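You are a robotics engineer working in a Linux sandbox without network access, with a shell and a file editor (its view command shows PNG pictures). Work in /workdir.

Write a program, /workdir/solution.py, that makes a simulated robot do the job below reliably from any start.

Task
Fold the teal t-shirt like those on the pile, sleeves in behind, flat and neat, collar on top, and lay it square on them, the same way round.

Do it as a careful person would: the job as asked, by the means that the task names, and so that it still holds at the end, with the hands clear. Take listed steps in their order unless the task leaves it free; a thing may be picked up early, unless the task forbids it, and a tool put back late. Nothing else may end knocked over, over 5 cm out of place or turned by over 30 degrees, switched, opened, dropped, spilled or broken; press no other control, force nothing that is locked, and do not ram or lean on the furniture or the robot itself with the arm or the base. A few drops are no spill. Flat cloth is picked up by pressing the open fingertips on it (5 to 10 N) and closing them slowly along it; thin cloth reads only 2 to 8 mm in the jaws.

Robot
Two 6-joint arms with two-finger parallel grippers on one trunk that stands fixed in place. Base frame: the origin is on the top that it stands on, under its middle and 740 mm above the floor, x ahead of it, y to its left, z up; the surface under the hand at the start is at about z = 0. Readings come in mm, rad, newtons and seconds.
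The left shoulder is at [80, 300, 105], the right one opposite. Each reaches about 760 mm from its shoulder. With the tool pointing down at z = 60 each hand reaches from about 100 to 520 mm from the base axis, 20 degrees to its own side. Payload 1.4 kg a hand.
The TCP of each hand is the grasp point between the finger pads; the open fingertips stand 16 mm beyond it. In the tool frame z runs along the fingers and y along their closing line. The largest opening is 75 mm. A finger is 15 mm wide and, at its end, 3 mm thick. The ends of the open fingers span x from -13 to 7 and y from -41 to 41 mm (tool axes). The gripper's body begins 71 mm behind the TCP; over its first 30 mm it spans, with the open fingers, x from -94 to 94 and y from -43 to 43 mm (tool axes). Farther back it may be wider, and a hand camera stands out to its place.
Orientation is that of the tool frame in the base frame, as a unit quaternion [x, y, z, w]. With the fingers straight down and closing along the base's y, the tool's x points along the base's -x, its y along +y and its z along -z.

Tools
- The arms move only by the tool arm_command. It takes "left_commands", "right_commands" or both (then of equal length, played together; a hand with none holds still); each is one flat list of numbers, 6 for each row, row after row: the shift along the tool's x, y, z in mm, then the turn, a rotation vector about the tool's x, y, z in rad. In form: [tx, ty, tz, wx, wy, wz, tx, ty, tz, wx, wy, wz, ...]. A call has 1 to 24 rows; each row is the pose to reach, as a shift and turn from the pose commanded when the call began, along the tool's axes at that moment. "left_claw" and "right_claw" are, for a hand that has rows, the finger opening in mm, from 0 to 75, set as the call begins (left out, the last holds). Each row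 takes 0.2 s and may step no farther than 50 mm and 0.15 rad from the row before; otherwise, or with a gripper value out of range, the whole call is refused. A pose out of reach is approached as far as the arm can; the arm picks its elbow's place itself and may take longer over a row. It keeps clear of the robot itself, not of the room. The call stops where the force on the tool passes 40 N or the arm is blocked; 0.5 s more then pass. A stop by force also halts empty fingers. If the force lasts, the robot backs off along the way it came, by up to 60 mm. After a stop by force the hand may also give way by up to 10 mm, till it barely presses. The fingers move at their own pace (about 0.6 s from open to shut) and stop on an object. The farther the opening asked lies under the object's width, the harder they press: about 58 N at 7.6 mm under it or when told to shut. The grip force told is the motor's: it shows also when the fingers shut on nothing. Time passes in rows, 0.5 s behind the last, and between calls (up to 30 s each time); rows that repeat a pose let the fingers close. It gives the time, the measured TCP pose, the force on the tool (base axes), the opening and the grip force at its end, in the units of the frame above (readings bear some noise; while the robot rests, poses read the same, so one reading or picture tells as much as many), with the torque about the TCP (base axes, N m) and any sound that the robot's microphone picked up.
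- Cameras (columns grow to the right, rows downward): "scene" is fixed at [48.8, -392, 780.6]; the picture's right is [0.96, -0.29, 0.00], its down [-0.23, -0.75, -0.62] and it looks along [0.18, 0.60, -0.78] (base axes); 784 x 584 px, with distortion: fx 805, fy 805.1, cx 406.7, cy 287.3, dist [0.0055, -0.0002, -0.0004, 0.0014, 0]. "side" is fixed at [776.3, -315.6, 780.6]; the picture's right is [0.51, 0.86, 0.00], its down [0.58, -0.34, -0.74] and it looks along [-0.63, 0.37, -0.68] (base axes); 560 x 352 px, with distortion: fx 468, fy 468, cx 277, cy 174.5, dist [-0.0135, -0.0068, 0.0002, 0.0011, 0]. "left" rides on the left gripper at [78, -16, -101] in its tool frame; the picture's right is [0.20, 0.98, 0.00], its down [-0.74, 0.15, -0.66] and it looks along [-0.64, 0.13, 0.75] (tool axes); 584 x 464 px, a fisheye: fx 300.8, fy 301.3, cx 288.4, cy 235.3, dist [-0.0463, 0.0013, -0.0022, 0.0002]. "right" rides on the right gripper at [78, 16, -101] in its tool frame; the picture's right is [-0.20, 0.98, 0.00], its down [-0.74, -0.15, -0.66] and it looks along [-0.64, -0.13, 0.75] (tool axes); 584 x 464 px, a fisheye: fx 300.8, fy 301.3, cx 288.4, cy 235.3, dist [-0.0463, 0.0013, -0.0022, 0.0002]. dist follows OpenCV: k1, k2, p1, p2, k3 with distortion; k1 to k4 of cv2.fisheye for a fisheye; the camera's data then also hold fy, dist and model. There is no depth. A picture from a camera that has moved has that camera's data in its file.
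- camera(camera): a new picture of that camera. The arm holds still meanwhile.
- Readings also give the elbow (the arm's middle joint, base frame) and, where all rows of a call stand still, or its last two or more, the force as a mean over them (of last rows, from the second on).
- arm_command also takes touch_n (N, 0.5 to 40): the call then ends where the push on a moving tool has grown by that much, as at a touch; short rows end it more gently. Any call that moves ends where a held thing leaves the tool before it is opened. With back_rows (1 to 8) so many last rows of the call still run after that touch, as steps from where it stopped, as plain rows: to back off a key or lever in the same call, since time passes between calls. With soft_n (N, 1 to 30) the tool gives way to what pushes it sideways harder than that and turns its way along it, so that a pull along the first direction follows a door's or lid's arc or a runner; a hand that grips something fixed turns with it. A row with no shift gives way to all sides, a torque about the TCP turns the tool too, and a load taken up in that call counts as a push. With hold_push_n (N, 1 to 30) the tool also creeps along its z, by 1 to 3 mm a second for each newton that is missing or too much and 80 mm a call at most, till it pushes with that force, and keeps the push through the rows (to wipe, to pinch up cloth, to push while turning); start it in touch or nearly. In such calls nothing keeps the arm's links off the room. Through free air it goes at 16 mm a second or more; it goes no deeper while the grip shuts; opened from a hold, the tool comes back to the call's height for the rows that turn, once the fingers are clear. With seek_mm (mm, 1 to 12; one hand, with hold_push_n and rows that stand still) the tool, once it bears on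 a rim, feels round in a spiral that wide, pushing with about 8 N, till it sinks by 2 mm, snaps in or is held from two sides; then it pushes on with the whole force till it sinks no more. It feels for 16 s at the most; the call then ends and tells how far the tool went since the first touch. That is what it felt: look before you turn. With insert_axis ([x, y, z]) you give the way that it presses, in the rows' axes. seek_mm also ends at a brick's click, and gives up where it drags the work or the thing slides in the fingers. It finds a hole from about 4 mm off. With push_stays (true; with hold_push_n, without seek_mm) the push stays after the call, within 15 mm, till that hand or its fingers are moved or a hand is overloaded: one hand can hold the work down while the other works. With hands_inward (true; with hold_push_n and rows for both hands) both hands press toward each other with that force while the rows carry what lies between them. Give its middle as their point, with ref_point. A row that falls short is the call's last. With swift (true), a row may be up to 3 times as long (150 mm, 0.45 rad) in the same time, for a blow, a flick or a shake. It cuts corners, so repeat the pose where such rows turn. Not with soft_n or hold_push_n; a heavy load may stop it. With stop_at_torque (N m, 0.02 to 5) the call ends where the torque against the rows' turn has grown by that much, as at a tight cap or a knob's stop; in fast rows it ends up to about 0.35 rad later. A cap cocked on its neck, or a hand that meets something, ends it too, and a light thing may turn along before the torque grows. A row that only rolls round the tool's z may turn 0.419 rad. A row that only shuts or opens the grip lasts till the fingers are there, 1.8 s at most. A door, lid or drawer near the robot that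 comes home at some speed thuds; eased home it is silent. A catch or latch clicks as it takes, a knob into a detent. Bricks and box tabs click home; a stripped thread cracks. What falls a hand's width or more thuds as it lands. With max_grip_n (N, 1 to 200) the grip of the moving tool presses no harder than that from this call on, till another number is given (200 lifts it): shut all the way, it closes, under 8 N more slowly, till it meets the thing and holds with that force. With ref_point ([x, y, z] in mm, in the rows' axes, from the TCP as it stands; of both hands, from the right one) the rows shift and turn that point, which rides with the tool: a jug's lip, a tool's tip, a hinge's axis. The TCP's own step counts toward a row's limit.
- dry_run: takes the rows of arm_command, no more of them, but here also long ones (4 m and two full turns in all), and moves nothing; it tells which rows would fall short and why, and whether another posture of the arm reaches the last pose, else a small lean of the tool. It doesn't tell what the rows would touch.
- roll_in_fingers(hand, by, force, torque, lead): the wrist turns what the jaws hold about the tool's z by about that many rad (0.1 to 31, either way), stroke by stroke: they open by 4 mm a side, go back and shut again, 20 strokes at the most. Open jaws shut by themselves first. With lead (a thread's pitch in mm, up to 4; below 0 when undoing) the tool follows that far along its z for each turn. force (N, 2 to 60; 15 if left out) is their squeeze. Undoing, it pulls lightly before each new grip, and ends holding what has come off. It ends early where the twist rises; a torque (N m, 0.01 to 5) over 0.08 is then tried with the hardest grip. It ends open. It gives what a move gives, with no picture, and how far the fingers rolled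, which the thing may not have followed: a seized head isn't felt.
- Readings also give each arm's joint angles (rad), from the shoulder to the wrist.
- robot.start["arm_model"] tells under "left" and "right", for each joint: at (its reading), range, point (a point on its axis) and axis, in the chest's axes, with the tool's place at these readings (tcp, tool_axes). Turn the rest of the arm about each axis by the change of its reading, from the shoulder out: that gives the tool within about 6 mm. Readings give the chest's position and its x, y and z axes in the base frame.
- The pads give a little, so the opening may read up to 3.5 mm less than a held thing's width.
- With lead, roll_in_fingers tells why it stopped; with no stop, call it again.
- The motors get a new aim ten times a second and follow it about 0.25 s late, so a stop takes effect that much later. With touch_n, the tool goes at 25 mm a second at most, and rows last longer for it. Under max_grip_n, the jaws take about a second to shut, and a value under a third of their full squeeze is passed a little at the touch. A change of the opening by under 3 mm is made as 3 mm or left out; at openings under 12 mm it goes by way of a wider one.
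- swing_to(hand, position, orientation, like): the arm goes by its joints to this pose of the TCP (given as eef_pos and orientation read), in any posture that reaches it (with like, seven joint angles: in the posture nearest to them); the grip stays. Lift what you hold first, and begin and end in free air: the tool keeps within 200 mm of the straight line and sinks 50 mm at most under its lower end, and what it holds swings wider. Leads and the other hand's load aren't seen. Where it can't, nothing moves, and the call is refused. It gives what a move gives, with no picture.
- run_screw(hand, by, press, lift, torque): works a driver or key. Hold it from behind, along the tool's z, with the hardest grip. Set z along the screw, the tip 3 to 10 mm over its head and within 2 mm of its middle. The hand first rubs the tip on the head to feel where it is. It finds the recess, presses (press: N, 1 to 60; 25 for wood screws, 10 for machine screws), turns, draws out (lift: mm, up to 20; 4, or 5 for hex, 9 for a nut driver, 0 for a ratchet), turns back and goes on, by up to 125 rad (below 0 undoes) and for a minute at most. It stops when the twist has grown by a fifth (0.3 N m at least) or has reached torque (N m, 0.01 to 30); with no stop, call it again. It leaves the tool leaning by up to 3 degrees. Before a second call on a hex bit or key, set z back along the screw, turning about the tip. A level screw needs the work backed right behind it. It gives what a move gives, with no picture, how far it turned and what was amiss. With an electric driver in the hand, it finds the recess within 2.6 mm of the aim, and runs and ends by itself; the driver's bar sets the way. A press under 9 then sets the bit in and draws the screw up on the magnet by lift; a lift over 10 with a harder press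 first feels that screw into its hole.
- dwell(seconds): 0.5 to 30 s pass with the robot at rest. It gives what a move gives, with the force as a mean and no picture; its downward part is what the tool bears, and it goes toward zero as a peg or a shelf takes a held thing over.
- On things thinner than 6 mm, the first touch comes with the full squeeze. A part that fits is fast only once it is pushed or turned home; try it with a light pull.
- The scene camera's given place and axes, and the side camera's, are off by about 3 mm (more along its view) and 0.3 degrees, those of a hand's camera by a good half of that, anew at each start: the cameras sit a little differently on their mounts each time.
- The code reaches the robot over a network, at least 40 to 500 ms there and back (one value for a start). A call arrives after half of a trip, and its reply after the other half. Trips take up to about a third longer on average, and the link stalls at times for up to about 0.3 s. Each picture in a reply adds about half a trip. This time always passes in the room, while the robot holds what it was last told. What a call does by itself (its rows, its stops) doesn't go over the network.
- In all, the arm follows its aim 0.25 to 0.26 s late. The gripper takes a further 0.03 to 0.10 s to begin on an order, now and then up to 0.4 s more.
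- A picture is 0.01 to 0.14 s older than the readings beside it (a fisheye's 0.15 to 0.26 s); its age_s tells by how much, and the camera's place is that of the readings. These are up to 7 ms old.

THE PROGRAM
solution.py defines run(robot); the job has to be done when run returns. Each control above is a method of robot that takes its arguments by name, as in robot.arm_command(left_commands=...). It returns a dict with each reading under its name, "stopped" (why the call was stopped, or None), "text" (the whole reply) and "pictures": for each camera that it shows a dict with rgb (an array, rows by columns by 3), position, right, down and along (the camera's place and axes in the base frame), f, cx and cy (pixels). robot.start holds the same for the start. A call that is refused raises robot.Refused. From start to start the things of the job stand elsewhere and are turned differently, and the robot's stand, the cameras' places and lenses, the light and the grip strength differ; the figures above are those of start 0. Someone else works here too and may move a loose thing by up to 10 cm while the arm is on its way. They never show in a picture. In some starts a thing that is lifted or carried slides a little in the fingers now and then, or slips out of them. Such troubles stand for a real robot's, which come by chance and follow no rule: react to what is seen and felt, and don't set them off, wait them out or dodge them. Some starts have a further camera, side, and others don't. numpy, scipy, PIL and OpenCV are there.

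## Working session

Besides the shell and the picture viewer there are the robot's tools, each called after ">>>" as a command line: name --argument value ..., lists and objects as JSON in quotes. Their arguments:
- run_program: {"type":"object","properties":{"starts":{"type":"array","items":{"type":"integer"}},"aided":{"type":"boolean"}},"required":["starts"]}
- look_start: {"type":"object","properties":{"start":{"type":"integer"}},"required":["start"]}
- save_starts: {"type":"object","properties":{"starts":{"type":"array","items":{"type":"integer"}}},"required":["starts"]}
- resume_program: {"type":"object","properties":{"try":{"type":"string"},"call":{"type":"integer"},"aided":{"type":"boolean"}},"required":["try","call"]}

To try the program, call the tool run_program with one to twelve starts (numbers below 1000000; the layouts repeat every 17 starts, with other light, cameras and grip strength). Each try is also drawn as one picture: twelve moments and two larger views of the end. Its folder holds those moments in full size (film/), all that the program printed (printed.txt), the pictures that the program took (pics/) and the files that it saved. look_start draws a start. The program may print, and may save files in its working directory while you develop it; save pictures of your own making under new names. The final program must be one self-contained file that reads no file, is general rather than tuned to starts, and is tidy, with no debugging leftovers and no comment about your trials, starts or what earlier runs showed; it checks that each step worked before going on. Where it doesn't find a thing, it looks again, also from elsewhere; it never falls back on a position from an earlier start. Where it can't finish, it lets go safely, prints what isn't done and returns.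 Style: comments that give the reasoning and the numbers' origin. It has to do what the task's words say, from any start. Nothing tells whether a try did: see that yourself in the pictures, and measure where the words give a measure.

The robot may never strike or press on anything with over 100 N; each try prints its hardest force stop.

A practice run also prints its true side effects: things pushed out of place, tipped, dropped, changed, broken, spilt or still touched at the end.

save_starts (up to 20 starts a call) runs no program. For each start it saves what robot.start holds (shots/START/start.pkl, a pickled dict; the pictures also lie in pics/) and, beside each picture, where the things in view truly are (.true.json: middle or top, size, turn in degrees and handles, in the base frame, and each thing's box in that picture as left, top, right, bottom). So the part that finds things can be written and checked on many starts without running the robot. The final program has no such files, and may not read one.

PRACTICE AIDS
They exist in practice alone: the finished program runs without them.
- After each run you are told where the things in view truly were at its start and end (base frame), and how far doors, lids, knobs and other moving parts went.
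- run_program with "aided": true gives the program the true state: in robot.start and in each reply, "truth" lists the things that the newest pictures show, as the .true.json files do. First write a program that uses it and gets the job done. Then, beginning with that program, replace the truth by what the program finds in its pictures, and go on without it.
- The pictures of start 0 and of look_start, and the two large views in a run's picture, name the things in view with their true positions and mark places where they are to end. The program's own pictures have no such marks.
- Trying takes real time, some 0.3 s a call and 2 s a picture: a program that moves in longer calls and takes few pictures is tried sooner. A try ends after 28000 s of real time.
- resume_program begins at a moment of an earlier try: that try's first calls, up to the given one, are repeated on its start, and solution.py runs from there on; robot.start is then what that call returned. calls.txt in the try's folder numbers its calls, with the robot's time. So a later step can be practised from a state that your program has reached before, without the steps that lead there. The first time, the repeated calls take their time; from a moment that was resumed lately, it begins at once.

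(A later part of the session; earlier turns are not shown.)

```bash
cd /workdir/dev; cat p4_job.py
```

```text
# ---------------------------------------------------------------- the job

# Poses for look_pose. The first three show the table's middle from postures as different as the
# folds will use, which is what the calibration needs; the others show it farther out.
FIRST_LOOKS = [(15, 330, 125, 35), (55, 170, 130, -35), (30, 400, 100, 10, 20)]
WIDER_LOOKS = [(25, 250, 220, 0, 20), (-20, 250, 220, 0, 10), (-60, 250, 220, 0, 10)]
TWO_PLIES = 2.3     # the jaws read under 2 mm on one ply of the shirt and 2.9 or more on both
EMPTY = 0.8         # and under this on none
TRIES = 3


class Job:
    def __init__(self, robot):
        self.bot = Robot(robot)
        self.arms = self.bot.arms
        self.folded = []        # the sides that lie folded under
        self.shirt = None       # the latest sighting of the shirt
        self.pile = None        # the pile's frame
        self.carrier = None     # the arm nearer to the pile
        self.holding = []       # the ways of the hands that hold cloth
        self.left_to_do = "the shirt is not folded and not on the pile"

    # ---- looking

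    def look_around(self, poses):
        views = []
        for pose in poses:
            self.bot.travel({h: look_pose(arm, *pose) for h, arm in self.arms.items()}, claws=dict.fromkeys(HANDS, 0))
            views += [self.bot.look(h) for h in HANDS]
        return views

    def look_down_on(self, arm, points, lowest=130):
        """One hand looks, with its fingers shut and the other hand out of the way."""
        goals = {h: other.park for h, other in self.arms.items()}
        self.bot.travel({**goals, arm.name: vantage(arm, np.array(points), lowest)}, claws=dict.fromkeys(HANDS, 0))
        return self.bot.look(arm.name)

    def find_shirt(self):
        """Find the spread shirt, and with its known outline calibrate the arms and cameras."""
        views = [View(picture, self.arms.get(camera)) for camera, picture in self.bot.reply["pictures"].items()]
        cameras = list(self.bot.reply["pictures"])
        for poses in (FIRST_LOOKS, FIRST_LOOKS + WIDER_LOOKS):
            views += self.look_around(poses)
            frame, cover = shirt_outline().find(views, rad(np.arange(0, 360, 5)))
            self.shirt = shirt_outline().fit(views, calibrate(views, self.arms, frame))
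            note("shirt", self.shirt.frame, cover * 100, self.shirt.match * 100); keep("first", views)  #dev
            if cover > 0.5 and self.shirt.match > 0.6:
                self.bot.mounts.update({c: view.own for c, view in zip(cameras, views) if c in self.bot.mounts})
                return views
            for arm in self.arms.values():
                arm.error = Arm.ERROR_MEAN.copy()
            cameras = list(self.bot.mounts)
            views = [self.bot.look(c) for c in cameras]
        raise GiveUp("no spread teal shirt was found")

    def survey(self, frame, states):
        """See where the shirt lies now, and in which of these states of folding. If it isn't
        plainly seen near the frame, look again where it seems to be, higher and with all cameras."""
        for attempt in range(TRIES):
            points = [frame.at(u, v, 10) for u in (95, 220, 345) for v in (-100, 0, 100)]
            views = [self.look_down_on(arm, points, 130 + 40 * attempt) for arm in self.arms.values()]
            views += [self.bot.look(c) for c in self.bot.mounts if attempt]
            sightings = []
            for folded in states:
                rough, cover = shirt_outline(folded).find(views, frame.yaw + rad(np.arange(-40, 41, 5)))
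                seen = shirt_outline(folded).fit(views, rough)
                sightings.append((seen.match * min(cover / 0.7, 1), seen, folded))
                note("  survey", folded, seen.frame, cover * 100, seen.match * 100, [seen.loose_corners(s)[:, 1].round() for s in folded])  #dev
            score, seen, folded = max(sightings, key=lambda s: s[0])
            keep("a%d" % (len(states[0]) - 1), views); picture("a%d" % (len(states[0]) - 1), views, seen.frame, (-60, 500), (-280, 280), 10); true_corners(self.bot, seen.frame)  #dev
            near = length(seen.frame.at(220, 0) - frame.at(220, 0)) < 60
            if score > (0.6 if near and attempt < TRIES - 1 else 0.45) and (near or attempt):
                self.shirt, self.folded = seen, folded
                return
            frame = seen.frame if score > 0.2 else frame
        raise GiveUp("the shirt no longer lies flat enough to be folded")

    def pile_in(self, views):
        """The pile's frame in these views, and whether it is sure. The collar's notch and the
        sloping shoulders tell its ends apart: the wrong way round misses by 1 mm more on average."""
        frame, cover = PILE.find(views, rad(np.arange(0, 180, 6)))
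        both = [PILE.fit(views, frame.moved(turn=turn)) for turn in (0, np.pi)]
        miss = [np.minimum(abs(seen.misses), 8).sum() / max(len(seen.misses), 1) for seen in both]
        seen = both[np.argmin(miss)]
        note("  pile", seen.frame, cover * 100, seen.match * 100, np.array(miss) * 10)  #dev
        if cover < 0.2:     # the print's yellow sun covers less than that
            return None, False
        return (seen.frame, abs(miss[0] - miss[1]) > 0.4) if seen.match > 0.7 else (frame, False)

    def pile_views(self, frame, z, attempt):
        """Two views from the carrying hand, higher at each attempt. What its fingers hide in one
        shows in the other."""
        spots = [[(-125, -105), (125, 105), (0, 0), (125 * s, -105 * s), (125 * s, 0), (0, -105 * s)] for s in (-1, 1)]
        return [self.look_down_on(self.carrier, [frame.at(u, v, z) for u, v in some], 150 + 20 * attempt)
                for some in spots]

    def find_pile(self, guess):
        for attempt in range(TRIES + 1):
            if guess is None:
                views = self.look_around(WIDER_LOOKS) + [self.bot.look(c) for c in self.bot.mounts]
                guess = self.pile_in(views)[0]
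                continue
            self.carrier = min(self.arms.values(), key=lambda arm: length(arm.base - guess.origin))
            frame, sure = self.pile_in(self.pile_views(guess, PILE_TOP, attempt))
            if sure and length(frame.origin - guess.origin) < 60:
                self.pile = frame
                return
            guess = frame
        raise GiveUp("the pile was not found")

    def find_packet(self):
        """The folded shirt on the pile: its sighting, and the v of its collar or None."""
        for attempt in range(TRIES):
            views = self.pile_views(self.pile, PILE_TOP + 10, attempt)
            seen, collar = PACKET.fit(views, self.pile), find_collar(views, self.pile)
            log_packet(self, views, seen)  #dev
            if seen.match > 0.6 and collar is not None:
                break
        return seen, collar

    def shirt_moved(self, hands):
        """A last look before a pinch, for someone may have moved the shirt since the survey."""
        views = [self.bot.look(c) for c in (*hands, "scene")]
        seen = self.shirt.outline.stiff().fit(views, self.shirt.frame)
        note("  hover", seen.shift(self.shirt.frame), seen.match * 100, len(seen.misses), self.shirt.frame.local(seen.frame.at(206, 0)) - [206, 0], np.degrees(wrap(seen.frame.yaw - self.shirt.frame.yaw))); keep("hover%d" % len(self.folded), views); true_corners(self.bot, self.shirt.frame, "hov")  #dev
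        return seen.match < 0.45 or seen.shift(self.shirt.frame) > 18

    # ---- handling cloth

    def plans(self, planner, count=4):
        """A planner's best plans; after those, plans that go nearer to the ends of the arms' reach."""
        for caution in (1.0, 0.5):
            for arm in self.arms.values():
                arm.caution = caution
            found = list(islice(planner(), count))
            note("  plans", caution, len(found))  #dev
            for arm in self.arms.values():
                arm.caution = 1.0
            yield from found
        raise GiveUp("the hands can't reach all the places that the folds need")

    def approach(self, planner, opening):
        """Go to hover over the first plan's pinch that the robot's own check passes too."""
        for plan in self.plans(planner):
            there = self.bot.travel({w.name: hover(w.poses[0]) for w in plan}, claws={w.name: opening for w in plan})
            rows = {w.name: [w.arm.pressing(w.poses[0], 10), *map(w.arm.for_motors, w.poses[::len(w.poses) // 23 + 1])]
                    for w in plan}
            note(" plan", there, [(w.name, round(w.cost), w.poses[0][0].round().tolist(), round(np.degrees(bearing(-w.poses[0][1][:, 0]))), round(np.degrees(np.arccos(min(1, -w.poses[0][1][2, 2]))))) for w in plan])  #dev
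            if there and "fall short" not in self.bot.robot.dry_run(**self.bot.commands(rows))["text"]:
                return plan

    def pinch(self, plan, opening, newtons):
        """Press the open fingertips on the cloth and shut them along it. A hand that gets less
        than the shirt's front and back tries again, pressing harder."""
        todo, self.holding = list(plan), list(plan)
        for push in np.linspace(newtons, 10, TRIES):
            rows = self.bot.rows({w.name: [raised(w.poses[0], 18), raised(w.poses[0], 7)] for w in todo}, 20)
            for w in todo:
                above, pressing = rows[w.name][-1], w.arm.pressing(w.poses[0], push)
                rows[w.name] += [between(above, pressing, t) for t in (0.35, 0.7, 1)]
            if not self.bot.play(rows):
                break
            self.bot.hold(rows, claws=dict.fromkeys(rows, 0))
            note("   shut", [(w.name, (w.arm.pose[0] - w.poses[0][0]).round().tolist(), w.arm.gap, float(w.arm.force[2])) for w in todo])  #dev
            todo = [w for w in todo if w.arm.gap < TWO_PLIES]
            if not todo:
                return True
            self.bot.move({w.name: [raised(w.poses[0], 18)] for w in todo}, step=6,
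                          claws={w.name: opening for w in todo}, rest=2)
        self.let_go()
        return False

    def follow(self, plan, first, last, step=32, rest=0):
        """Run the ways' poses first to last. True if that went through with the cloth still held."""
        whole = self.bot.move({w.name: w.poses[first:last] for w in plan}, step, rest=rest)
        return whole and all(w.arm.gap > EMPTY for w in plan)

    def got_to(self, way, first, last):
        """The number of the pose at which a hand was stopped."""
        return first + int(np.argmin([length(p - way.arm.pose[0]) for p, _ in way.poses[first:last]]))

    def put_back(self, plan, last):
        """Lay the cloth down again along the way it came, so that it lies as it lay."""
        at = self.got_to(plan[0], 0, last)
        self.bot.move({w.name: w.poses[at:0:-1] + [raised(w.poses[0], 5)] for w in plan}, 32)
        self.let_go()

    def let_go(self, out=None):
        """Open just enough to free the cloth, since the fingers lie in its fold, and draw out."""
        claws = {w.name: 28 for w in self.holding if w.arm.gap < 28}
        out = out or {w.name: [hover(w.arm.pose)] for w in self.holding}
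        self.holding = []
        self.bot.hold(out, claws)
        self.bot.move(out, 30)

    def lay_down(self, plan, first):
        """The way's end. A stop is no reason to leave the cloth in the air: it goes on from there."""
        if not self.follow(plan, first, -2):
            self.follow(plan, self.got_to(plan[0], first, -2), -2)
        note("   down", [(w.name, (w.arm.pose[0] - w.poses[-3][0]).round().tolist(), w.arm.gap) for w in plan], self.bot.reply["clock"])  #dev
        self.let_go({w.name: w.poses[-2:] for w in plan})

    # ---- the steps

    def fold_side(self):
        frame, pinches = self.shirt.frame, SIDE_PINCHES.copy()
        if self.folded:
            # what the first side came out too wide or narrow, the second makes up for in part
            profile, side, goal = SECOND_SIDE, -self.folded[0], frame
            widths = abs(self.shirt.loose_corners(-side)[:, 1])
            pinches[:, 1] += np.clip(0.7 * (np.array(FOLDED)[:, 1] - widths), -8, 8)
        else:
            profile = FIRST_SIDE
            side, goal = next(self.plans(lambda: first_folds(self.arms, frame, self.pile, self.carrier), 1))
            if self.shirt.shift(goal) < 15:
                pinches[1, 1] += 4      # with no drag to pull it out, the shoulder ends that much narrower
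        note("side", side, (frame.local(goal.at(217, 0)) - [217, 0]).round(), np.degrees(wrap(goal.yaw - frame.yaw)), pinches[:, 1], self.bot.reply["clock"])  #dev
        plan = self.approach(lambda: side_folds(self.arms, profile, frame, side, goal, pinches), SIDE_OPENING)
        if self.shirt_moved(HANDS) or not self.pinch(plan, SIDE_OPENING, 7):
            return self.survey(frame, [self.folded])
        top = int(np.argmax([p[2] for p, _ in plan[1].poses])) + 1
        if not self.follow(plan, 1, top):
            self.put_back(plan, top)
            return self.survey(frame, [self.folded])
        self.lay_down(plan, top)
        self.survey(goal, [self.folded + [side], self.folded])

    def carry(self):
        """Fold the strip in half on its way to the pile. True once it is let go there."""
        self.find_pile(self.pile)
        strip = self.shirt.axis()
        strip = strip.moved(0, ASIDE); note('aside', ASIDE)  #dev
        note("carry", strip, self.bot.reply["clock"])  #dev
        plan = self.approach(lambda: ([way] for way in Carry(self.carrier, self.pile).ways(strip)), Carry.OPENING)
        way = plan[0]
        note("   grip flip %d pitch %.0f" % (way.grip // 11 * 2 - 1, Carry.PITCHES[way.grip]), ' '.join('%d/%d' % x if x[1] else '%d' % x[0] for x in way.info))  #dev
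        if self.shirt_moved([way.name]) or not self.pinch(plan, Carry.OPENING, 8):
            self.survey(strip, [self.folded])
            return False
        # the pauses and the slower rows let the hanging shirt's swing die down
        if not (self.follow(plan, 1, way.lifted, rest=2) and self.follow(plan, way.lifted, way.over, 22, rest=3)):
            self.put_back(plan, way.over)
            self.survey(strip, [self.folded])
            return False
        way = self.follow_pile(way, strip)
        self.lay_down([way], way.over)
        return True

    def follow_pile(self, way, strip):
        """The pile shows beside the hanging shirt. If it has been moved, go on to its new place."""
        views = [self.bot.look(way.name), self.bot.look("scene")]
        seen = PILE.fit(views, self.pile)
        note("  over", self.pile.local(seen.frame.origin), np.degrees(seen.frame.yaw - self.pile.yaw), seen.match * 100, len(seen.misses)); keep("over", views); true_corners(self.bot, self.pile, "hang"); note("  hand", self.pile.local(way.arm.pose[0]).round(), way.arm.pose[0][2])  #dev
        if seen.match > 0.5 and seen.shift(self.pile) < 20:
            return way
        rough, cover = PILE.find(views, self.pile.yaw + rad(np.arange(-40, 41, 5)))
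        seen = PILE.fit(views, rough)
        if cover < 0.3 or seen.match < 0.6 or seen.shift(self.pile) < 20:
            return way
        self.pile = seen.frame
        for other in Carry(way.arm, self.pile).ways(strip):
            if other.grip == way.grip:
                self.follow([other], other.over - 1, other.over, 22, rest=3)
                return other
        self.put_back([way], way.over)
        raise GiveUp("the pile was moved out of the hand's reach")

    def nudge(self, start, end):
        """Set the open fingertips on the packet and draw its top along. With 3 N they take the
        upper plies with them and leave the rest lying. False if the hand can't reach there."""
        try:
            way, = self.approach(lambda: nudges(self.carrier, start, end), 75)
        except GiveUp:
            return False
        first, last = way.poses
        rows = self.bot.rows({way.name: [raised(first, 30), raised(first, 10)]}, 20)[way.name]
        above, on, along = rows[-1], way.arm.pressing(first, 3), way.arm.pressing(last, 3)
        rows += [between(above, on, t) for t in (0.5, 1, 1)]
        rows += [between(on, along, t) for t in (0.2, 0.4, 0.6, 0.8, 1, 1)]
        self.bot.play({way.name: rows})
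        note("  stroke 45", self.pile.local(start)[1].round(), self.pile.local(end)[1].round(), self.pile.local(end - start + self.pile.origin)[1].round(), self.pile.local(way.arm.pose[0]).round(), way.arm.pose[0][2].round(), way.arm.force)  #dev
        return self.bot.move({way.name: [raised(last, 25), hover(raised(last, 10))]}, 15)

    def straighten(self):
        """Hanging from one pinch can roll the packet's top to one side, or leave a pleat in it.
        The first shows in the collar's place; the second in the shoulders, which otherwise come
        out a little wider than they lay on the table. Cloth can only be pulled, so a stroke starts
        on the side to which the top is to go."""
        width = sum(abs(self.shirt.loose_corners(side)[1, 1]) for side in (1, -1))
        seen, collar = self.find_packet()
        # each stroke may crease the cloth, so the next needs a better reason
        for off, lost in ((12, 4), (14, 6), (20, 9)):
            left, right = (self.pile.local(seen.frame.at(*seen.loose_corners(side)[1]))[1] for side in (1, -1))
            if seen.match < 0.6:
                break
            if collar is not None and abs(collar) > off:
                start, shift = collar - 35 * np.sign(collar), -np.clip(collar, -25, 25)
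            elif width - (left - right) > lost:
                start, shift = (left - 30, 16) if left < -right else (right + 30, -16)
            else:
                break
            end = start + shift + 4 * np.sign(shift)        # the soft arm falls 4 mm short of its aim
            if not self.nudge(*(self.pile.at(45, v, PILE_TOP + 10) for v in (start, end))):
                break
            seen, collar = self.find_packet()
        return seen, collar

    def faults(self, seen, collar):
        """Print the packet's measures. Gives what is amiss by those of a neat fold."""
        corners = self.pile.local([seen.frame.at(u, v) for u, v in seen.outline.corners[:, :2]])
        low, high = corners.min(0), corners.max(0)
        edges = abs(np.r_[high - PILE_SIZE / 2, low + PILE_SIZE / 2]).max()
        print("The packet measures %.0f by %.0f mm (the pile %.0f by %.0f)." % (*(high - low), *PILE_SIZE),
              "Its edges are within %.0f mm of the pile's." % edges)
        if collar is not None:
            collar = abs(collar - (low[1] + high[1]) / 2)
            print("Its collar is %.0f mm off its middle." % collar)
        checks = [(seen.match > 0.6, "the shirt does not lie as a smooth, square packet on the pile"),
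                  (abs(high - low - PILE_SIZE).max() < 25, "the packet's size is over 25 mm from the pile's"),
                  (edges < 25, "an edge is over 25 mm from the pile's"),
                  (collar is not None and collar < 25, "the collar does not show in the middle"),
                  (np.mean(seen.misses > 15) < 0.03, "cloth sticks out of the packet")]
        return [fault for good, fault in checks if not good]

    def work(self):
        views = self.find_shirt()
        self.find_pile(self.pile_in(views)[0])
        for _ in range(3 + TRIES):      # three steps, and some that have to be done again
            if len(self.folded) < 2:
                self.fold_side()
                self.left_to_do = "%d of 2 sides are folded, and the shirt is not on the pile" % len(self.folded)
            elif self.carry():
                self.left_to_do = "the shirt is laid on the pile but not checked"
                self.left_to_do = "; ".join(self.faults(*self.straighten()))
                return
        raise GiveUp("the cloth could not be kept hold of")

    def finish(self):
        """Put down what is still held, and take the hands clear."""
        if self.holding:
            self.bot.move({w.name: [w.arm.eased(raised(w.arm.pose, min(PILE_TOP + 30 - w.arm.pose[0][2], 0)))]
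                           for w in self.holding}, 25)
            self.let_go()
        self.bot.travel({h: arm.eased(raised(arm.park, 70)) for h, arm in self.arms.items()})


def run(robot):
    begin(robot)  #dev
    job = Job(robot)
    try:
        job.work()
    except (GiveUp, robot.Refused) as reason:
        job.left_to_do += " (%s)" % reason
    finally:
        try:
            job.finish()
        except robot.Refused as reason:
            print("The hands could not be drawn back:", reason)
    print("Not done: " + job.left_to_do if job.left_to_do else "The shirt lies folded on the pile.")
```

```bash
cd /workdir/dev; cat p3_cloth.py; cat t56.py
```

```text
# ---------------------------------------------------------------- planning

def dense(corners, step):
    """Points along a polygonal way; its first three coordinates measure the step."""
    corners = np.array(corners, float)
    legs = [np.linspace(a, b, int(length((b - a)[:3]) / step) + 2)[1:] for a, b in zip(corners, corners[1:])]
    return np.vstack([corners[:1], *legs])


def hover(pose):
    """The pose from which a hand comes down to this one: 55 mm back, partly along its fingers."""
    return pose[0] - 35 * pose[1][..., 2] + 20 * UP, pose[1]


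class Way:
    """One hand's poses from a pinch to its letting go (the last two draw it out), and how
    awkward they are."""

    def __init__(self, arm, points, axes, cost):
        self.arm, self.name, self.poses, self.cost = arm, arm.name, list(zip(points, axes)), cost


# A side is folded under like this. Both hands pinch the line where the fold is to run, and lift
# it till the side hangs free, going towards the shirt's middle so that the rest is not dragged.
# They then come down outwards, so that the side trails and the body comes to lie over it.
# Rows: the hem hand's way outwards and its height, the same for the shoulder hand (which has the
# sleeve's length to lift), and the share made so far of any shift of the whole shirt.
SIDE_START = [(0, 3, 0, 3, 0), (0, 28, 0, 28, 0)]
# The first side goes far in and comes back low: brushing the top draws its sleeve out flat.
FIRST_SIDE = SIDE_START + [(-148, 118, -205, 175, 0), (-138, 100, -190, 148, 0), (-105, 82, -140, 125, 0),
                           (-55, 34, -60, 42, 0.1), (-20, 20, -20, 22, 0.95), (0, 8, 0, 8, 1)]
# The second has less body to go over. It comes down at 45 degrees, as slack would leave a ridge.
SECOND_SIDE = SIDE_START + [(-135, 105, -175, 152, 0), (-95, 95, -135, 138, 0), (-42, 42, -55, 58, 0),
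                            (-15, 18, -15, 20, 0), (0, 8, 0, 8, 0)]
# The hem hand's and the shoulder hand's pinch (u, v). They leave the strip nearly as wide as the
# pile at the shoulders, and 155 mm wide at half length: there both sides, 166 mm from the middle
# when spread, must reach across the middle to be gripped with the body.
SIDE_PINCHES = np.array([(50.0, 72.5), (385.0, 88.0)])
SIDE_OPENING = 40       # gathers a tuft that holds, and takes little of the side's width


def side_tracks(profile, frame, side, goal, pinches):
    """Both hands' tracks and turns for folding one side under while the shirt moves to the goal."""
    hem, shoulder = (frame.at(u, side * v) for u, v in pinches)
    middle, half, out = (hem + shoulder) / 2, (shoulder - hem) / 2, side * frame.v
    shift, turn = goal.at(*frame.local(middle)) - middle, wrap(goal.yaw - frame.yaw)
    far = length(shift) + abs(turn) * 200 + 1e-3
    way = dense([(s, share * far, z, s0, z0) for s0, z0, s, z, share in profile], 28)
    s, share, z, s0, z0 = way.T[..., None] / np.array([1, far, 1, 1, 1])[:, None, None]
    # the hem hand closes in as the other rises above it: the cloth between them can't stretch
    span = np.sqrt((2 * length(half)) ** 2 - (s - s0) ** 2 - (z - z0) ** 2)
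    turns = share * turn * UP
    tracks = [middle + share * shift + (rot(turns) @ p[..., None])[..., 0]
              for p in (s0 * out + z0 * UP + half - span * unit(half), s * out + z * UP + half)]
    tracks = [np.vstack([t, t[-1] + 15 * UP, t[-1] + 55 * UP]) for t in tracks]
    return tracks, bearing(half), np.vstack([turns, turns[-1], turns[-1]])


def level_grips(line):
    """Tool axes with both fingertips at one height and the jaws across the line, and their
    prices. Upright and square is best."""
    options = [(line + flip + rad(skew), rad(pitch), 2 * abs(skew) + pitch ** 2 / (50 if pitch > 0 else 20))
               for flip in (0, np.pi) for skew in (0, -10, 10, -20, 20) for pitch in (-20, -10, 0, 10, 20, 28, 36, 44)]
    return np.array([tool(yaw, pitch) for yaw, pitch, _ in options]), np.array([o[2] for o in options])


def nudges(arm, start, end):
    """The ways to draw the fingertips side by side from start to end, the least awkward first."""
    grips, costs = level_grips(bearing(end - start))
    costs += np.degrees(length(rotvec(arm.pose[1].T @ grips))) / 15     # spare the wrist half turns
    for R, cost in zip(grips[np.argsort(costs)], np.sort(costs)):
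        # a pitched finger touches with a corner of its end, which spans -13 to 7 mm (robot's data)
        ends = np.array([start, end]) - min(-13 * R[2, 0], 7 * R[2, 0]) * UP
        poses = np.vstack([ends, hover((ends, R))[0]]), np.array([R] * 4)
        if arm.reaches(poses).all() and arm.free(arm.balls(poses)).min() > 10:
            yield [Way(arm, ends, [R, R], cost)]


def side_ways(arm, points, line, turns):
    """The ways in which a hand can pinch at the first point, with the jaws closing across the
    line, and then follow the points while it makes these turns."""
    grips, costs = level_grips(line)
    fit = arm.reaches((points[0], grips)) & arm.reaches(hover((points[0], grips)))
    if not fit.any():
        return []
    axes, lean, whole = arm.leaned(points, rot(turns) @ grips[fit][:, None])
    axes[:, 0] = grips[fit]
    aims = arm.for_motors((points[::2], axes[:, ::2]))
    balls = arm.balls(aims)
    twist = abs(arm.solve(aims)[..., 5]).max(-1)
    costs = costs[fit] + np.degrees(lean[:, 0] + lean[:, -1] / 2 + lean.max(-1) / 4 + twist / 20)
    good = whole & (arm.free(balls).min(-1) > 10)
    return [(Way(arm, points, a, c), b) for a, b, c in zip(axes[good], balls[good], costs[good])]


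def side_folds(arms, profile, frame, side, goal, pinches=SIDE_PINCHES, gap=30):
    """Pairs of ways for a side fold that keep the arms apart, the least awkward first."""
    tracks, line, turns = side_tracks(profile, frame, side, goal, pinches)
    both = []
    for hands in (HANDS, HANDS[::-1]):
        first = side_ways(arms[hands[0]], tracks[0], line, turns)
        second = side_ways(arms[hands[1]], tracks[1], line, turns) if first else []
        both += [(a, b) for a in first for b in second]
    for (a, a_balls), (b, b_balls) in sorted(both, key=lambda pair: pair[0][0].cost + pair[1][0].cost):
        if apart(a_balls[0], b_balls[0]) > gap and apart(a_balls, b_balls).min() > gap:
            yield a, b


class Carry:
    """The last fold and the way to the pile, in one. One hand pinches the strip across its middle
    and lifts it, so that both halves hang down back to back. It sets the shoulders down on the
    pile's collar end and comes down towards the other end, so the hem half ends underneath."""

    PINCH_U = 206       # a little below the middle, so that the hem ends well inside the packet
    OPENING = 75        # a wide pinch gathers the folded sides too, and they stiffen the crease
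    HANG = 448 - PINCH_U - (OPENING - 8) / 2    # the collar's tips hang this far under the fingertips
    HIGH = PILE_TOP + HANG + 28                 # so that they pass over the pile
    # Stations of the lift (z, the hand's roll about the crease in degrees) and, from the pile's
    # middle, of the laying (u, z, roll): over its collar end, touching it, and down at its other
    # end, where the fold bulges 20 mm beyond the fingertips.
    LIFT = [(5, 0), (30, 0), (100, 0), (HANG - 15, 0), (HIGH, 0)]
    LAY = [(115, HIGH, 0), (111, PILE_TOP + HANG - 12, 0), (21, PILE_TOP + 117, 20),
           (-70, PILE_TOP + 34, 40), (-90, PILE_TOP + 20, 40)]
    # The jaws close exactly along the strip, else the halves would hang askew. That leaves the
    # hand's two ways round, and its pitch to either side.
    PITCHES = np.tile(np.arange(-30, 31, 6), 2)
    GRIPS = np.array([tool(yaw, pitch) for yaw, pitch in zip(rad(np.repeat([-90, 90], 11)), rad(PITCHES))])
    # Where it has to, the hand takes another roll, and at a high price tilts the crease.
    ROLLS, TILTS = (a.ravel() for a in np.meshgrid(np.arange(-20, 81, 10), [0, -5, 5, -10, 10, -20, 20]))
    LEANS = rot(-rad(ROLLS)[:, None] * [0, 1, 0]) @ rot(rad(TILTS)[:, None] * [1, 0, 0])

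    def __init__(self, arm, pile):
        self.arm = arm
        self.points = [pile.at(u, 0, z) for u, z, _ in self.LAY]
        every = np.arange(len(self.GRIPS))
        self.axes, costs = zip(*(self.stances(p, pile.yaw, roll, every)
                                 for p, (_, _, roll) in zip(self.points, self.LAY)))
        self.costs = sum(costs) * 0.6

    def stances(self, point, yaw, roll, grips):
        """For these grips, the best tool axes at this point and their price."""
        tried = rot(yaw * UP) @ self.LEANS @ self.GRIPS[grips, None]
        good = self.arm.reaches((point, tried))
        gap = np.zeros(good.shape)
        if good.any():
            gap[good] = self.arm.free(self.arm.balls((point, tried[good])))
        price = self.TILTS ** 2 / 4 + (self.ROLLS - roll) ** 2 / 300 + np.maximum(30 - gap, 0) / 3
        price[gap < 10] = np.inf
        return tried[np.arange(len(tried)), price.argmin(1)], price.min(1)

    def pinches(self, strips):
        """For each strip and grip the tool axes at the pinch, and the price without the lift's."""
        points = np.array([strip.at(self.PINCH_U, 0, self.LIFT[0][0]) for strip in strips])[:, None]
        axes = rot(np.array([strip.yaw * UP for strip in strips]))[:, None] @ self.GRIPS
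        fit = self.arm.reaches((points, axes)) & self.arm.reaches(hover((points, axes)))
        return axes, np.where(fit, self.costs + self.PITCHES ** 2 / 12, np.inf)

    def ways(self, strip):
        """The ways from the strip to the pile, the least awkward first."""
        arm, ((first,), (costs,)) = self.arm, self.pinches([strip])
        grips = np.argsort(costs)[:min(np.isfinite(costs).sum(), 8)]
        if len(grips) == 0:
            return
        points = [strip.at(self.PINCH_U, 0, z) for z, _ in self.LIFT]
        axes, prices = zip(*(self.stances(p, strip.yaw, roll, grips)
                             for p, (_, roll) in zip(points[2:], self.LIFT[2:])))
        stations = np.stack([first[grips], first[grips], *axes, *(a[grips] for a in self.axes)], 1)
        costs = costs[grips] + sum(prices) * 0.6
        track = dense(np.c_[points + self.points, np.arange(stations.shape[1])], 30)
        k = np.minimum(track[:, 3].astype(int), stations.shape[1] - 2)
        for i in np.argsort(costs)[:np.isfinite(costs).sum()]:
            A = stations[i]
            turns = (track[:, 3] - k)[:, None] * rotvec(A[k].swapaxes(1, 2) @ A[k + 1])
            R, _, whole = arm.leaned(track[:, :3], A[k] @ rot(turns))
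            # The cloth hangs evenly from a point 6 mm off the tool's axis (the fingers span -13 to
            # 7 mm) and 22 mm above the fingertips. That is to be over the strip's middle.
            aside = [6, 0, 0] + A[0].T @ (22 * A[0][:, 2] * [1, 1, 0])
            tips, back = track[:, :3] + R @ aside, -R[-1, :, 2]
            out = [arm.eased((tips[-1] + d, R[-1])) for d in (20 * back, 45 * back + 20 * UP)]
            poses = np.vstack([tips, [p for p, _ in out]]), np.concatenate([R, [Q for _, Q in out]])
            smooth = abs(np.diff(arm.solve(poses), axis=0)).max() < 0.7
            if whole and smooth and arm.reaches(poses, 0.3).all() and arm.free(arm.balls(poses)).min() > 5:
                way = Way(arm, *poses, costs[i])
                way.grip = grips[i]
                way.lifted, way.over = (int(np.argmax(track[:, 3] > len(points) - j - 1e-6)) + 1 for j in (1, 0))
                way.info = [(round(np.degrees(np.arctan2(M[0, 2], M[2, 2])) * -1), round(np.degrees(np.arcsin(-M[1, 2])))) for M in [rot(-(strip.yaw if j < len(points) else bearing(self.points[0] - self.points[-1])) * UP) @ A[j] @ self.GRIPS[grips[i]].T for j in range(2, len(A))]]  #dev
                yield way


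def has_room(frame, side, pile, arms):
    """Whether the shirt, with that side folded, would lie clear of the pile and the robot."""
    rim = shirt_outline([side]).points[::15, :2]
    points = frame.origin + rim @ [frame.u, frame.v]
    # the mast's foot has a radius of 50 mm; an arm's foot is a plate of 70 by 190 mm
    boxes = [(pile.local(points), PILE_SIZE / 2, 30), (points[:, :2], 0, 65)]
    boxes += [((points - arm.base)[:, :2], [35, 95], 15) for arm in arms.values()]
    return all(length(np.maximum(abs(p) - half, 0)).min() > gap for p, half, gap in boxes)


def first_folds(arms, frame, pile, carrier):
    """Yields which side to fold first and where the shirt is to lie after it. Only this fold can
    move the shirt (a later drag would undo it), so it has to bring it where the other two steps
    are within reach. The shirt is drawn towards the folded side, and as little as need be."""
    carry, options = Carry(carrier, pile), []
    for side, out, along, turn in product((-1, 1), range(0, 181, 30), (0, 30, 60, 90), range(-35, 36, 5)):
        # no pinch may go inwards, nor mostly along the fold: cloth can only be pulled
        if out + 10 >= 190 * rad(abs(turn)) and along <= 0.6 * out:
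            options.append((0.08 * out + 0.2 * along + turn ** 2 / 40 + abs(turn) / 5, side,
                            frame.moved(along, side * out, rad(turn), about=217)))
    # The strip ends up within 14 mm and 3 degrees of where it is meant to. An option pays dearly
    # for each such error that would put it out of the carrying hand's reach.
    errors = list(product((-14, 14), (-14, 14), rad([-3, 3])))
    strips = [goal.moved(*error, about=217) for _, _, goal in options for error in errors]
    hopes = np.minimum(carry.pinches(strips)[1].min(1), 80).reshape(len(options), -1).mean(1)

    def prices(cost, side, goal, hope):
        """The option's price as it is looked into. A rebate for each check passed ends the search
        at a good option; proving it the best would take long."""
        yield cost + hope
        if cost > 0 and not has_room(goal, side, pile, arms):
            yield np.inf
        way = next(carry.ways(goal), None)
        cost += max(way.cost, hope) - 4 if way else np.inf
        for fold in ((SECOND_SIDE, goal, -side, goal), (FIRST_SIDE, frame, side, goal)):
            yield cost
            plan = next(side_folds(arms, *fold, gap=35), None)
            cost += (plan[0].cost + plan[1].cost) / 8 - 4 if plan else np.inf
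        yield cost

    searches = [prices(*option, hope) for option, hope in zip(options, hopes)]
    costs = np.array([next(search) for search in searches])
    while np.isfinite(costs.min()):
        best = costs.argmin()
        costs[best] = next(searches[best], -1)
        if costs[best] < 0:
            costs[best] = np.inf
            yield options[best][1:]
# where the carrying pinch really lands, and the skew that follows
import sys,glob,re,numpy as np,ast,collections
R=[]
for d in sorted(glob.glob('/workdir/runs/0[56]*_start*')):
    n=int(d.split('start')[-1]); r=int(d.split('/')[-1][:3])
    if r<53: continue
    L=[re.sub(r'\s+',' ',l).strip() for l in open(d+'/log.txt')]
    num=lambda s:[float(x) for x in re.findall(r'-?\d+\.?\d*',s)]
    side=num([l for l in L if l.startswith('side')][0])[0]
    off=side*num(L[0])[0] if r in(60,61) else 0
    if r>61: off=num([l for l in L if l.startswith('aside')][0])[0]
    i=[i for i,l in enumerate(L) if l.startswith('carry')][-1]; yaw=np.radians(num(L[i])[2])
    g=num([l for l in L[i:] if l.startswith('grip')][0]); sh=num([l for l in L[i:] if l.startswith('shut')][0]); dn=num([l for l in L[i:] if l.startswith('down')][0])
    p=np.array(ast.literal_eval([l for l in L[i:] if l.startswith('plan True')][0][10:])[0][2][:2])-[80,-300]; e=p/np.hypot(*p); t=np.array([-e[1],e[0]]); v=np.array([-np.sin(yaw),np.cos(yaw)])
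    q=[l for l in L if l.startswith('PACKET')][0].split(); c=list(map(float,q[6:8]+q[9:11]))
    hv=num([l for l in L[i:] if l.startswith('hover')][0])
    R.append((n%17,off,g[0],g[1],np.dot(sh[:2],e),np.dot(sh[:2],t),np.dot(sh[:2],v),e@v,np.hypot(*p),hv[4],sum(c[:2])/2-sum(c[2:])/2,sum(c[2:])/2))
A=np.array(R)
print('L n flip pitch radial tang lat e.v reach hovv skew0 near0')
X=A[:,1]; k=np.polyfit(X[np.isin(A[:,0],(0,12,13))],A[np.isin(A[:,0],(0,12,13)),10:12],1)[0]; print('slopes',k.round(2))
A[:,10:12]-=np.outer(X,k)
for l in range(17):
    M=A[A[:,0]==l]
    if len(M): print('%2d %2d'%(l,len(M)),*['%6.1f'%x for x in M[:,2:].mean(0)],' sd',M[:,[6,10]].std(0).round(1))
for nm,cols in (('lat',[6]),('lat,flip',[6,2]),('lat,e.v',[6,7]),('lat,pitch',[6,3]),('e.v,flip',[7,2])):
    X=np.c_[np.ones(len(A)),A[:,cols]]; c=np.linalg.lstsq(X,A[:,10],rcond=None)[0]; print(nm,c.round(2),(A[:,10]-X@c).std().round(1),A[:,10].std().round(1))
```

```bash
cd /workdir/dev; cat p1_base.py
```

```text
"""Fold the teal t-shirt like those on the pile, and lay it square on them.

The shirt lies face up and is never turned over: every fold goes underneath.
1. Both hands' cameras look at the spread shirt. Its outline gives its place, and also tells how far
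   the arms truly are from what they read. The pile's outline gives its place and its collar end.
2. Both hands pinch the line of one side's fold, lift it, and lay it down so that the side and its
   sleeve trail under the body. After a look at the result the other side follows.
3. One hand pinches the strip across its middle, lifts it and lays it on the pile, hem half under.
4. If the packet's top has rolled to one side, the fingertips draw it back till the collar is in the
   middle. The packet is measured against the pile, and the hands draw back.
"""

from itertools import islice, product

import cv2
import numpy as np
from scipy.spatial import cKDTree
from scipy.spatial.transform import Rotation

HANDS = ("left", "right")
UP = np.array([0.0, 0.0, 1.0])
TIP = 16.0          # the fingertips stand this far beyond the TCP (robot's data)
rad = np.radians


class GiveUp(Exception):
    """A step failed and can't be put right."""


# ---------------------------------------------------------------- geometry
# A pose is (point between the fingertips, tool axes as columns), in mm in the base frame.
# Most functions also take arrays of vectors or poses.

def rot(w):
    w = np.asarray(w, float)
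    return Rotation.from_rotvec(w.reshape(-1, 3)).as_matrix().reshape(w.shape + (3,))


def rotvec(R):
    return Rotation.from_matrix(R.reshape(-1, 3, 3)).as_rotvec().reshape(R.shape[:-1])


def length(v):
    return np.linalg.norm(v, axis=-1)


def unit(v):
    return np.asarray(v, float) / length(v)[..., None]


def heading(yaw):
    return np.stack([np.cos(yaw), np.sin(yaw), np.zeros_like(yaw, float)], -1)


def bearing(v):
    return np.arctan2(v[..., 1], v[..., 0])


def wrap(a):
    return (a + np.pi) % (2 * np.pi) - np.pi


def tool(yaw, pitch=0.0, roll=0.0):
    """Fingers down with the hand's camera looking along yaw and the jaws closing across it;
    pitch swings the tips forward, roll swings them to the left."""
    return rot([0, 0, yaw]) @ rot([roll, 0, 0]) @ rot([0, -pitch, 0]) @ np.diag([-1.0, 1.0, -1.0])


def between(a, b, t):
    return a[0] + (b[0] - a[0]) * t, a[1] @ rot(t * rotvec(a[1].T @ b[1]))


def raised(pose, z):
    return pose[0] + z * UP, pose[1]


class Frame:
    """A place and heading on the table: u runs towards the collar, v to the left of it."""

    def __init__(self, origin, yaw):
        self.origin = np.array([origin[0], origin[1], 0.0])
        self.yaw = float(wrap(yaw))
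        self.u, self.v = heading(self.yaw), heading(self.yaw + np.pi / 2)

    def at(self, u, v, z=0.0):
        return self.origin + u * self.u + v * self.v + z * UP

    def local(self, points):
        d = np.asarray(points, float)[..., :2] - self.origin[:2]
        return np.stack([d @ self.u[:2], d @ self.v[:2]], -1)

    def moved(self, u=0.0, v=0.0, turn=0.0, about=0.0):
        """This frame turned about its point (about, 0), then shifted along its present axes."""
        return Frame(self.at(about + u, v) - about * heading(self.yaw + turn), self.yaw + turn)
    def __repr__(self): return "(%.0f, %.0f, %.1f deg)" % (*self.origin[:2], np.degrees(self.yaw))  #dev


# ---------------------------------------------------------------- arms

class Arm:
    """One arm's kinematics, and how its true pose differs from the one that it reads."""

    # The error's parameters: six joint offsets (rad), the sag of joints 2 to 4 (rad per N m)
    # and a shift (mm). Means and spreads are those of a calibration against a known outline.
    ERROR_MEAN = np.array([0, -.02, .02, 0, 0, 0, .0023, -.003, .008, 0, 0, 0])
    ERROR_SPREAD = np.array([.012, .02, .03, .05, .04, .05, .001, .003, .004, 10, 6, 5])
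    STIFFNESS = np.array([80, 80, 80, 30, 10, 10]) * 1e3    # N mm per rad, from pressing on the top
    # The arm as balls: link (upper arm, forearm, two of the wrist, hand), place along and across
    # it, radius. Fitted to where dry_run says that the arms would meet, to about 15 mm.
    BALLS = np.array([[0, 77, -7, 46], [0, 174, 4, 36], [0, 257, 18, 52], [1, 50, 40, 52], [1, 128, 36, 29],
                      [1, 186, 36, 29], [1, 267, -4, 43], [2, 68, 82, 28], [3, -17, -16, 26], [3, 37, -4, 26],
                      [4, -3, -15, 12], [4, -3, -63, 20], [4, -65, -125, 26], [4, 15, -130, 18], [4, 85, -130, 18]])

    def __init__(self, name, start):
        model = start["arm_model"][name]
        self.name, self.side = name, 1 if name == "left" else -1
        self.used = [i for i, a in enumerate(model["axis"]) if length(a) > 0.5]
        chest = np.array(start["chest position"])
        self.q0 = np.array(model["at"])[self.used]
        self.limits = np.array(model["range"])[self.used]
        self.points = np.array(model["point"])[self.used] + chest
        self.axes = unit(np.array(model["axis"])[self.used])
        self.R0 = Rotation.from_matrix(np.array(model["tool_axes"]).T).as_matrix()
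        self.tip0 = np.array(model["tcp"]) + chest + TIP * self.R0[:, 2]
        self.base = self.points[0] * [1, 1, 0]
        # the axes of the last two joints meet in the wrist point, which stays in the arm's plane
        wrist = self.points[5] + self.axes[5] * ((self.points[4] - self.points[5]) @ self.axes[5])
        self.wrist = self.R0.T @ (wrist - self.tip0)
        self.links = length(np.diff([*self.points[1:4], wrist], axis=0))
        self.shoulder = complex(np.hypot(*(self.points[1] - self.base)[:2]), self.points[1][2])
        self.zero = 0.0                 # the joints' zeros follow from solving the known pose without them
        self.zero = self.q0 - self.solve((self.tip0, self.R0))
        self.error = self.ERROR_MEAN.copy()
        self.caution = 1.0              # the share of the usual margins that reaches() asks for
        self.park = self.base + [230, self.side * 20, 150], tool(self.side * 0.09, 0.25)     # out of the way
        self.read(start)
        self.aim = self.reading         # the commanded pose, as the motors count

    def read(self, reply):
        R = Rotation.from_quat(reply[self.name + "_orientation"]).as_matrix()
        self.reading = (np.array(reply[self.name + "_eef_pos"]) + TIP * R[:, 2], R)
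        self.q = np.array(reply[self.name + "_joint angles"])[self.used]
        self.gap = reply[self.name + "_finger_gap"]
        self.force = np.array(reply[self.name + "_force"])  #dev

    def forward(self, q):
        """Tip, tool axes, and each joint's point and axis at these angles."""
        R, t = np.tile(np.eye(3), q.shape[:-1] + (1, 1)), 0.0
        points, axes = [], []
        for i in range(6):
            points.append(R @ self.points[i] + t)
            axes.append(R @ self.axes[i])
            R = R @ rot(self.axes[i] * (q[..., i, None] - self.q0[i]))
            t = points[i] - R @ self.points[i]
        return R @ self.tip0 + t, R @ self.R0, np.stack(points, -2), np.stack(axes, -2)

    def solve(self, pose):
        """Joint angles for a pose, with the elbow up. Places in the arm's plane are complex
        numbers, reach + i height."""
        tip, R = pose
        wrist = tip + R @ self.wrist
        azimuth = bearing(wrist - self.base)
        out, normal = heading(azimuth), heading(azimuth + np.pi / 2)
        z = R[..., 2]
        hand = np.exp(1j * np.arctan2(z[..., 2], (z * out).sum(-1)))
        upper, fore, last = self.links
        joint = ((wrist - self.base) * out).sum(-1) + 1j * wrist[..., 2] - last * hand
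        d = joint - self.shoulder
        bend = np.arccos(np.clip((abs(d) ** 2 - upper ** 2 - fore ** 2) / (2 * upper * fore), -1, 1))
        rise = np.angle(d) + np.angle(upper + fore * np.exp(1j * bend))
        hinge = out * -hand.imag[..., None] + UP * hand.real[..., None]      # the fifth joint's axis
        q = np.stack([-azimuth, -rise, bend, rise - bend - np.angle(hand),
                      np.arcsin(np.clip((z * normal).sum(-1), -1, 1)),
                      np.arctan2(-(hinge * R[..., 1]).sum(-1), -(hinge * R[..., 0]).sum(-1))], -1)
        q[..., [0, 4, 5]] *= self.side      # the right arm is the left one's mirror image
        return q + self.zero

    def error_map(self, q):
        """The linear map from the error's parameters to the hand's (shift at the origin, turn)."""
        tip, _, points, axes = self.forward(q)
        p, a = np.moveaxis(points, -2, 0), np.moveaxis(axes, -2, 0)
        # rough masses (kg) of upper arm, forearm, wrist and gripper, for the joints' loads
        links = [((p[1] + p[2]) / 2, 1.4, 1), ((p[2] + p[3]) / 2, 1.0, 2), (p[4], 0.5, 3), ((p[5] + tip) / 2, 0.8, 5)]
        load = np.stack([sum(m * (np.cross(c - p[j], -9.8e-3 * UP) * a[j]).sum(-1) for c, m, on in links if on >= j)
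                         for j in (1, 2, 3)], -1)
        screws = np.concatenate([np.cross(points, axes), axes], -1).swapaxes(-1, -2)
        shift = np.broadcast_to(np.eye(6)[:, :3], screws.shape[:-1] + (3,))
        return np.concatenate([screws, screws[..., 1:4] * load[..., None, :], shift], -1)

    def corrected(self, pose, q, sign=1):
        """A read pose made true (sign 1), or a true one as the motors would read it (-1)."""
        e = sign * self.error_map(q) @ self.error
        return pose[0] + e[..., :3] + np.cross(e[..., 3:], pose[0]), rot(e[..., 3:]) @ pose[1]

    @property
    def pose(self):
        return self.corrected(self.reading, self.q)

    def for_motors(self, pose):
        return self.corrected(pose, self.solve(pose), -1)

    def reaches(self, pose, share=1.0):
        """Whether the true pose can be taken with the joints some degrees from their ends, and the
        elbow bent by 35 degrees: nearer to straight, the arm follows its aim badly. Share scales
        these margins."""
        q = self.solve((pose[0] - self.error[9:], pose[1])) - self.error[:6]
        share *= self.caution
        margin = share * rad([5, 5, 5, 5, 5, 2])
        inside = (q > self.limits[:, 0] + margin) & (q < self.limits[:, 1] - margin)
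        return inside.all(-1) & (q[..., 2] - self.zero[2] > share * rad(35))

    def leaned(self, points, plain):
        """The tool axes for a way, each leaning away from the arm's foot as little as its reach
        needs; the leans; and whether all is in reach. Plain may hold several sets of axes."""
        leans = rad(np.arange(0, 61, 6))
        hinge = unit(np.cross(points - self.base, UP))
        tried = rot(hinge[:, None] * leans[:, None]) @ plain[..., None, :, :]
        good = self.reaches((points[:, None], tried))
        need = leans[good.argmax(-1)]
        way = np.r_[0, np.cumsum(length(np.diff(points, axis=0)))]
        lean = (need[..., None, :] - abs(way - way[:, None]) * rad(0.25)).max(-1)     # a degree in 4 mm at most
        return rot(hinge * lean[..., None]) @ plain, lean, good.any(-1).all(-1)

    def eased(self, pose):
        return pose[0], self.leaned(pose[0][None], pose[1][None])[0][0]

    def balls(self, aim):
        """The middles of the arm's balls at an aim: as the motors count, and as they truly lie."""
        q = self.solve(aim)
        tip, R, points, axes = self.forward(q)
        joints = [points[..., 1, :], points[..., 2, :], points[..., 3, :], tip + R @ self.wrist]
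        links = [(a, unit(b - a), np.cross(unit(b - a), axes[..., 1, :])) for a, b in zip(joints, joints[1:])]
        links += [(joints[3], R[..., 2], links[2][2]), (tip, R[..., 0], R[..., 2])]
        read = np.stack([links[k][0] + x * links[k][1] + y * links[k][2] for k, x, y, _ in self.BALLS], -2)
        e = (self.error_map(q) @ self.error)[..., None, :]
        off = e[..., :3] + np.cross(e[..., 3:], read)
        return np.stack([read, read + off * np.minimum(self.BALLS[:, :1] + 1, 3) / 3], -3)

    def free(self, balls):
        """The least gap from balls to the mast, which leans back by 0.3 above its foot, and from
        the hand to that foot, the arm's own foot and its upper arm. Radii are fitted like the balls."""
        x, y, z = np.moveaxis(balls, -1, 0)
        mast = np.hypot(x + 0.3 * np.maximum(z - 80, 0), y) - self.BALLS[:, 3] - 35
        body = balls[..., 11:13, :].mean(-2, keepdims=True)
        feet = [length(body - p) - radius for p, radius in ((47 * UP, 120), (self.base + 72 * UP, 140))]
        own = [length(balls[..., -5:, :] - p) - self.BALLS[-5:, 3] - 65
               for p in (self.base + 45 * UP, self.points[1], balls[..., :1, :], balls[..., 1:2, :])]
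        return np.concatenate([mast, *feet, *own], -1).min((-1, -2))

    def pressing(self, pose, newtons):
        """The aim that makes the soft joints press straight down while the hand is at that pose."""
        tip, R = self.for_motors(pose)
        _, _, points, axes = self.forward(self.solve((tip, R)))
        J = np.cross(axes, tip - points)
        dq = J @ (-newtons * UP) / self.STIFFNESS
        return tip + dq @ J, rot(dq @ axes) @ R


def apart(a, b):
    """The least gap between both arms' balls."""
    radii = Arm.BALLS[:, 3]
    return (length(a[..., :, None, :] - b[..., None, :, :]) - radii[:, None] - radii).min((-1, -2, -3))


class Robot:
    """Moves the hands through true poses; keeps track of what the arms were told."""

    def __init__(self, robot):
        self.robot = robot
        self.arms = {h: Arm(h, robot.start) for h in HANDS}
        # how far each fixed camera is shifted and turned from where it is said to be
        self.mounts = {c: np.zeros(6) for c in robot.start["pictures"] if c not in HANDS}
        self.reply = robot.start

    def commands(self, aims):
        call = {}
        for h, rows in aims.items():
            tip, R = self.arms[h].aim
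            call[h + "_commands"] = [float(x) for p, Q in rows
                                     for x in (*(R.T @ (p - TIP * Q[:, 2] - tip + TIP * R[:, 2])), *rotvec(R.T @ Q))]
        return call

    def play(self, aims, claws=None, **options):
        """Run rows of aims (as the motors count). True if all were run to their end."""
        for first in range(0, len(next(iter(aims.values()))), 24):
            part = {h: rows[first:first + 24] for h, rows in aims.items()}
            jaws = {h + "_claw": float(claws[h]) for h in part if claws and h in claws and first == 0}
            self.reply = self.robot.arm_command(**self.commands(part), **jaws, **options)
            whole = not self.reply["stopped"] and "out of reach" not in self.reply["text"]
            for h, arm in self.arms.items():
                arm.read(self.reply)
                if h in part:
                    arm.aim = part[h][-1] if whole else arm.reading
            if not whole:
                note("cut short:", self.reply["stopped"], [l for l in self.reply["text"].split("\n") if "reach" in l])  #dev
                return False
        return True

    def rows(self, ways, step):
        """Straight rows through each hand's true waypoints, the hands keeping in step. A row may
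        go 50 mm and 0.15 rad at most."""
        aims = {h: [self.arms[h].aim] + [self.arms[h].for_motors(pose) for pose in way] for h, way in ways.items()}
        rows = {h: [] for h in ways}
        for k in range(len(next(iter(ways.values())))):
            legs = {h: aims[h][k:k + 2] for h in ways}
            n = max(int(np.ceil(max(length(b[0] - a[0]) / step, length(rotvec(a[1].T @ b[1])) / 0.14, 1e-3)))
                    for a, b in legs.values())
            for h, (a, b) in legs.items():
                rows[h] += [between(a, b, (i + 1) / n) for i in range(n)]
        return rows

    def move(self, ways, step=40.0, claws=None, rest=0, **options):
        rows = self.rows(ways, step)
        return self.play({h: r + r[-1:] * rest for h, r in rows.items()}, claws, **options)

    def hold(self, hands, claws):
        return self.play({h: [self.arms[h].aim] for h in hands}, claws)

    def sweep(self, legs):
        """Rows that take each hand by its joints from one aim to another: in reach throughout."""
        ends = {h: [self.arms[h].solve(aim) for aim in leg] for h, leg in legs.items()}
        ways = {h: self.arms[h].forward(np.linspace(*ends[h], 41))[:2] for h in legs}
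        n = int(max(max(length(np.diff(tips - TIP * R[..., 2], axis=0)).max() / 47,
                        length(rotvec(R[1:] @ R[:-1].swapaxes(1, 2))).max() / 0.14)
                    for tips, R in ways.values()) * 40) + 1
        return {h: list(zip(*self.arms[h].forward(np.linspace(*ends[h], n + 1)[1:-1])[:2])) + [legs[h][1]]
                if n > 1 else [legs[h][1]] for h in legs}

    def room(self, rows):
        """The least gap that rows leave between the arms, to the mast, and over cloth and pile."""
        balls = []
        for h, arm in self.arms.items():
            tips, turns = zip(*rows.get(h, [arm.aim]))
            balls.append(arm.balls((np.array(tips), np.array(turns))))
        low = min(min(p[2] for p, _ in way) - min(way[0][0][2], way[-1][0][2], 90) + 15 for way in rows.values())
        return min(apart(*balls).min(), low, *(arm.free(b).min() for arm, b in zip(self.arms.values(), balls)))

    def travel(self, goals, claws=None):
        """Take empty hands to true poses, straight or with one or both first drawing back."""
        now = {h: self.arms[h].aim for h in goals}
        aims = {h: self.arms[h].for_motors(pose) for h, pose in goals.items()}
        back = {h: self.arms[h].for_motors(self.arms[h].park) for h in goals}
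        high = {h: self.arms[h].eased(raised(between(now[h], aims[h], 0.5), 70)) for h in goals}
        vias = [[], [high], *([{**now, h: back[h]}, {**aims, h: back[h]}] for h in goals), [back]]
        if not all(self.arms[h].reaches(high[h]) for h in goals):
            del vias[1]
        best = (-np.inf, None)
        for via in vias:
            stops = [now, *via, aims]
            legs = [self.sweep({h: (a[h], b[h]) for h in goals}) for a, b in zip(stops, stops[1:])]
            rows = {h: [row for leg in legs for row in leg[h]] for h in goals}
            gap = self.room(rows)
            if gap > best[0]:
                best = (gap, rows)
            if gap > min(15, self.room({h: [aims[h]] for h in goals}) - 2, self.room({h: [now[h]] for h in goals}) - 2):
                break
        whole = self.play(best[1], claws)
        self.settle(goals)
        return whole

    def settle(self, hands):
        """In free air a lasting gap between aim and reading is sag or lost count: take it over."""
        for h in hands:
            arm = self.arms[h]
            arm.aim = between(arm.aim, arm.reading, 0.5)

    def look(self, camera):
        reply = self.robot.camera(camera=camera)
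        self.seen = reply.get("truth")  #dev
        view = View(reply["pictures"][camera], self.arms.get(camera))
        view.own += self.mounts.get(camera, 0)
        return view
```

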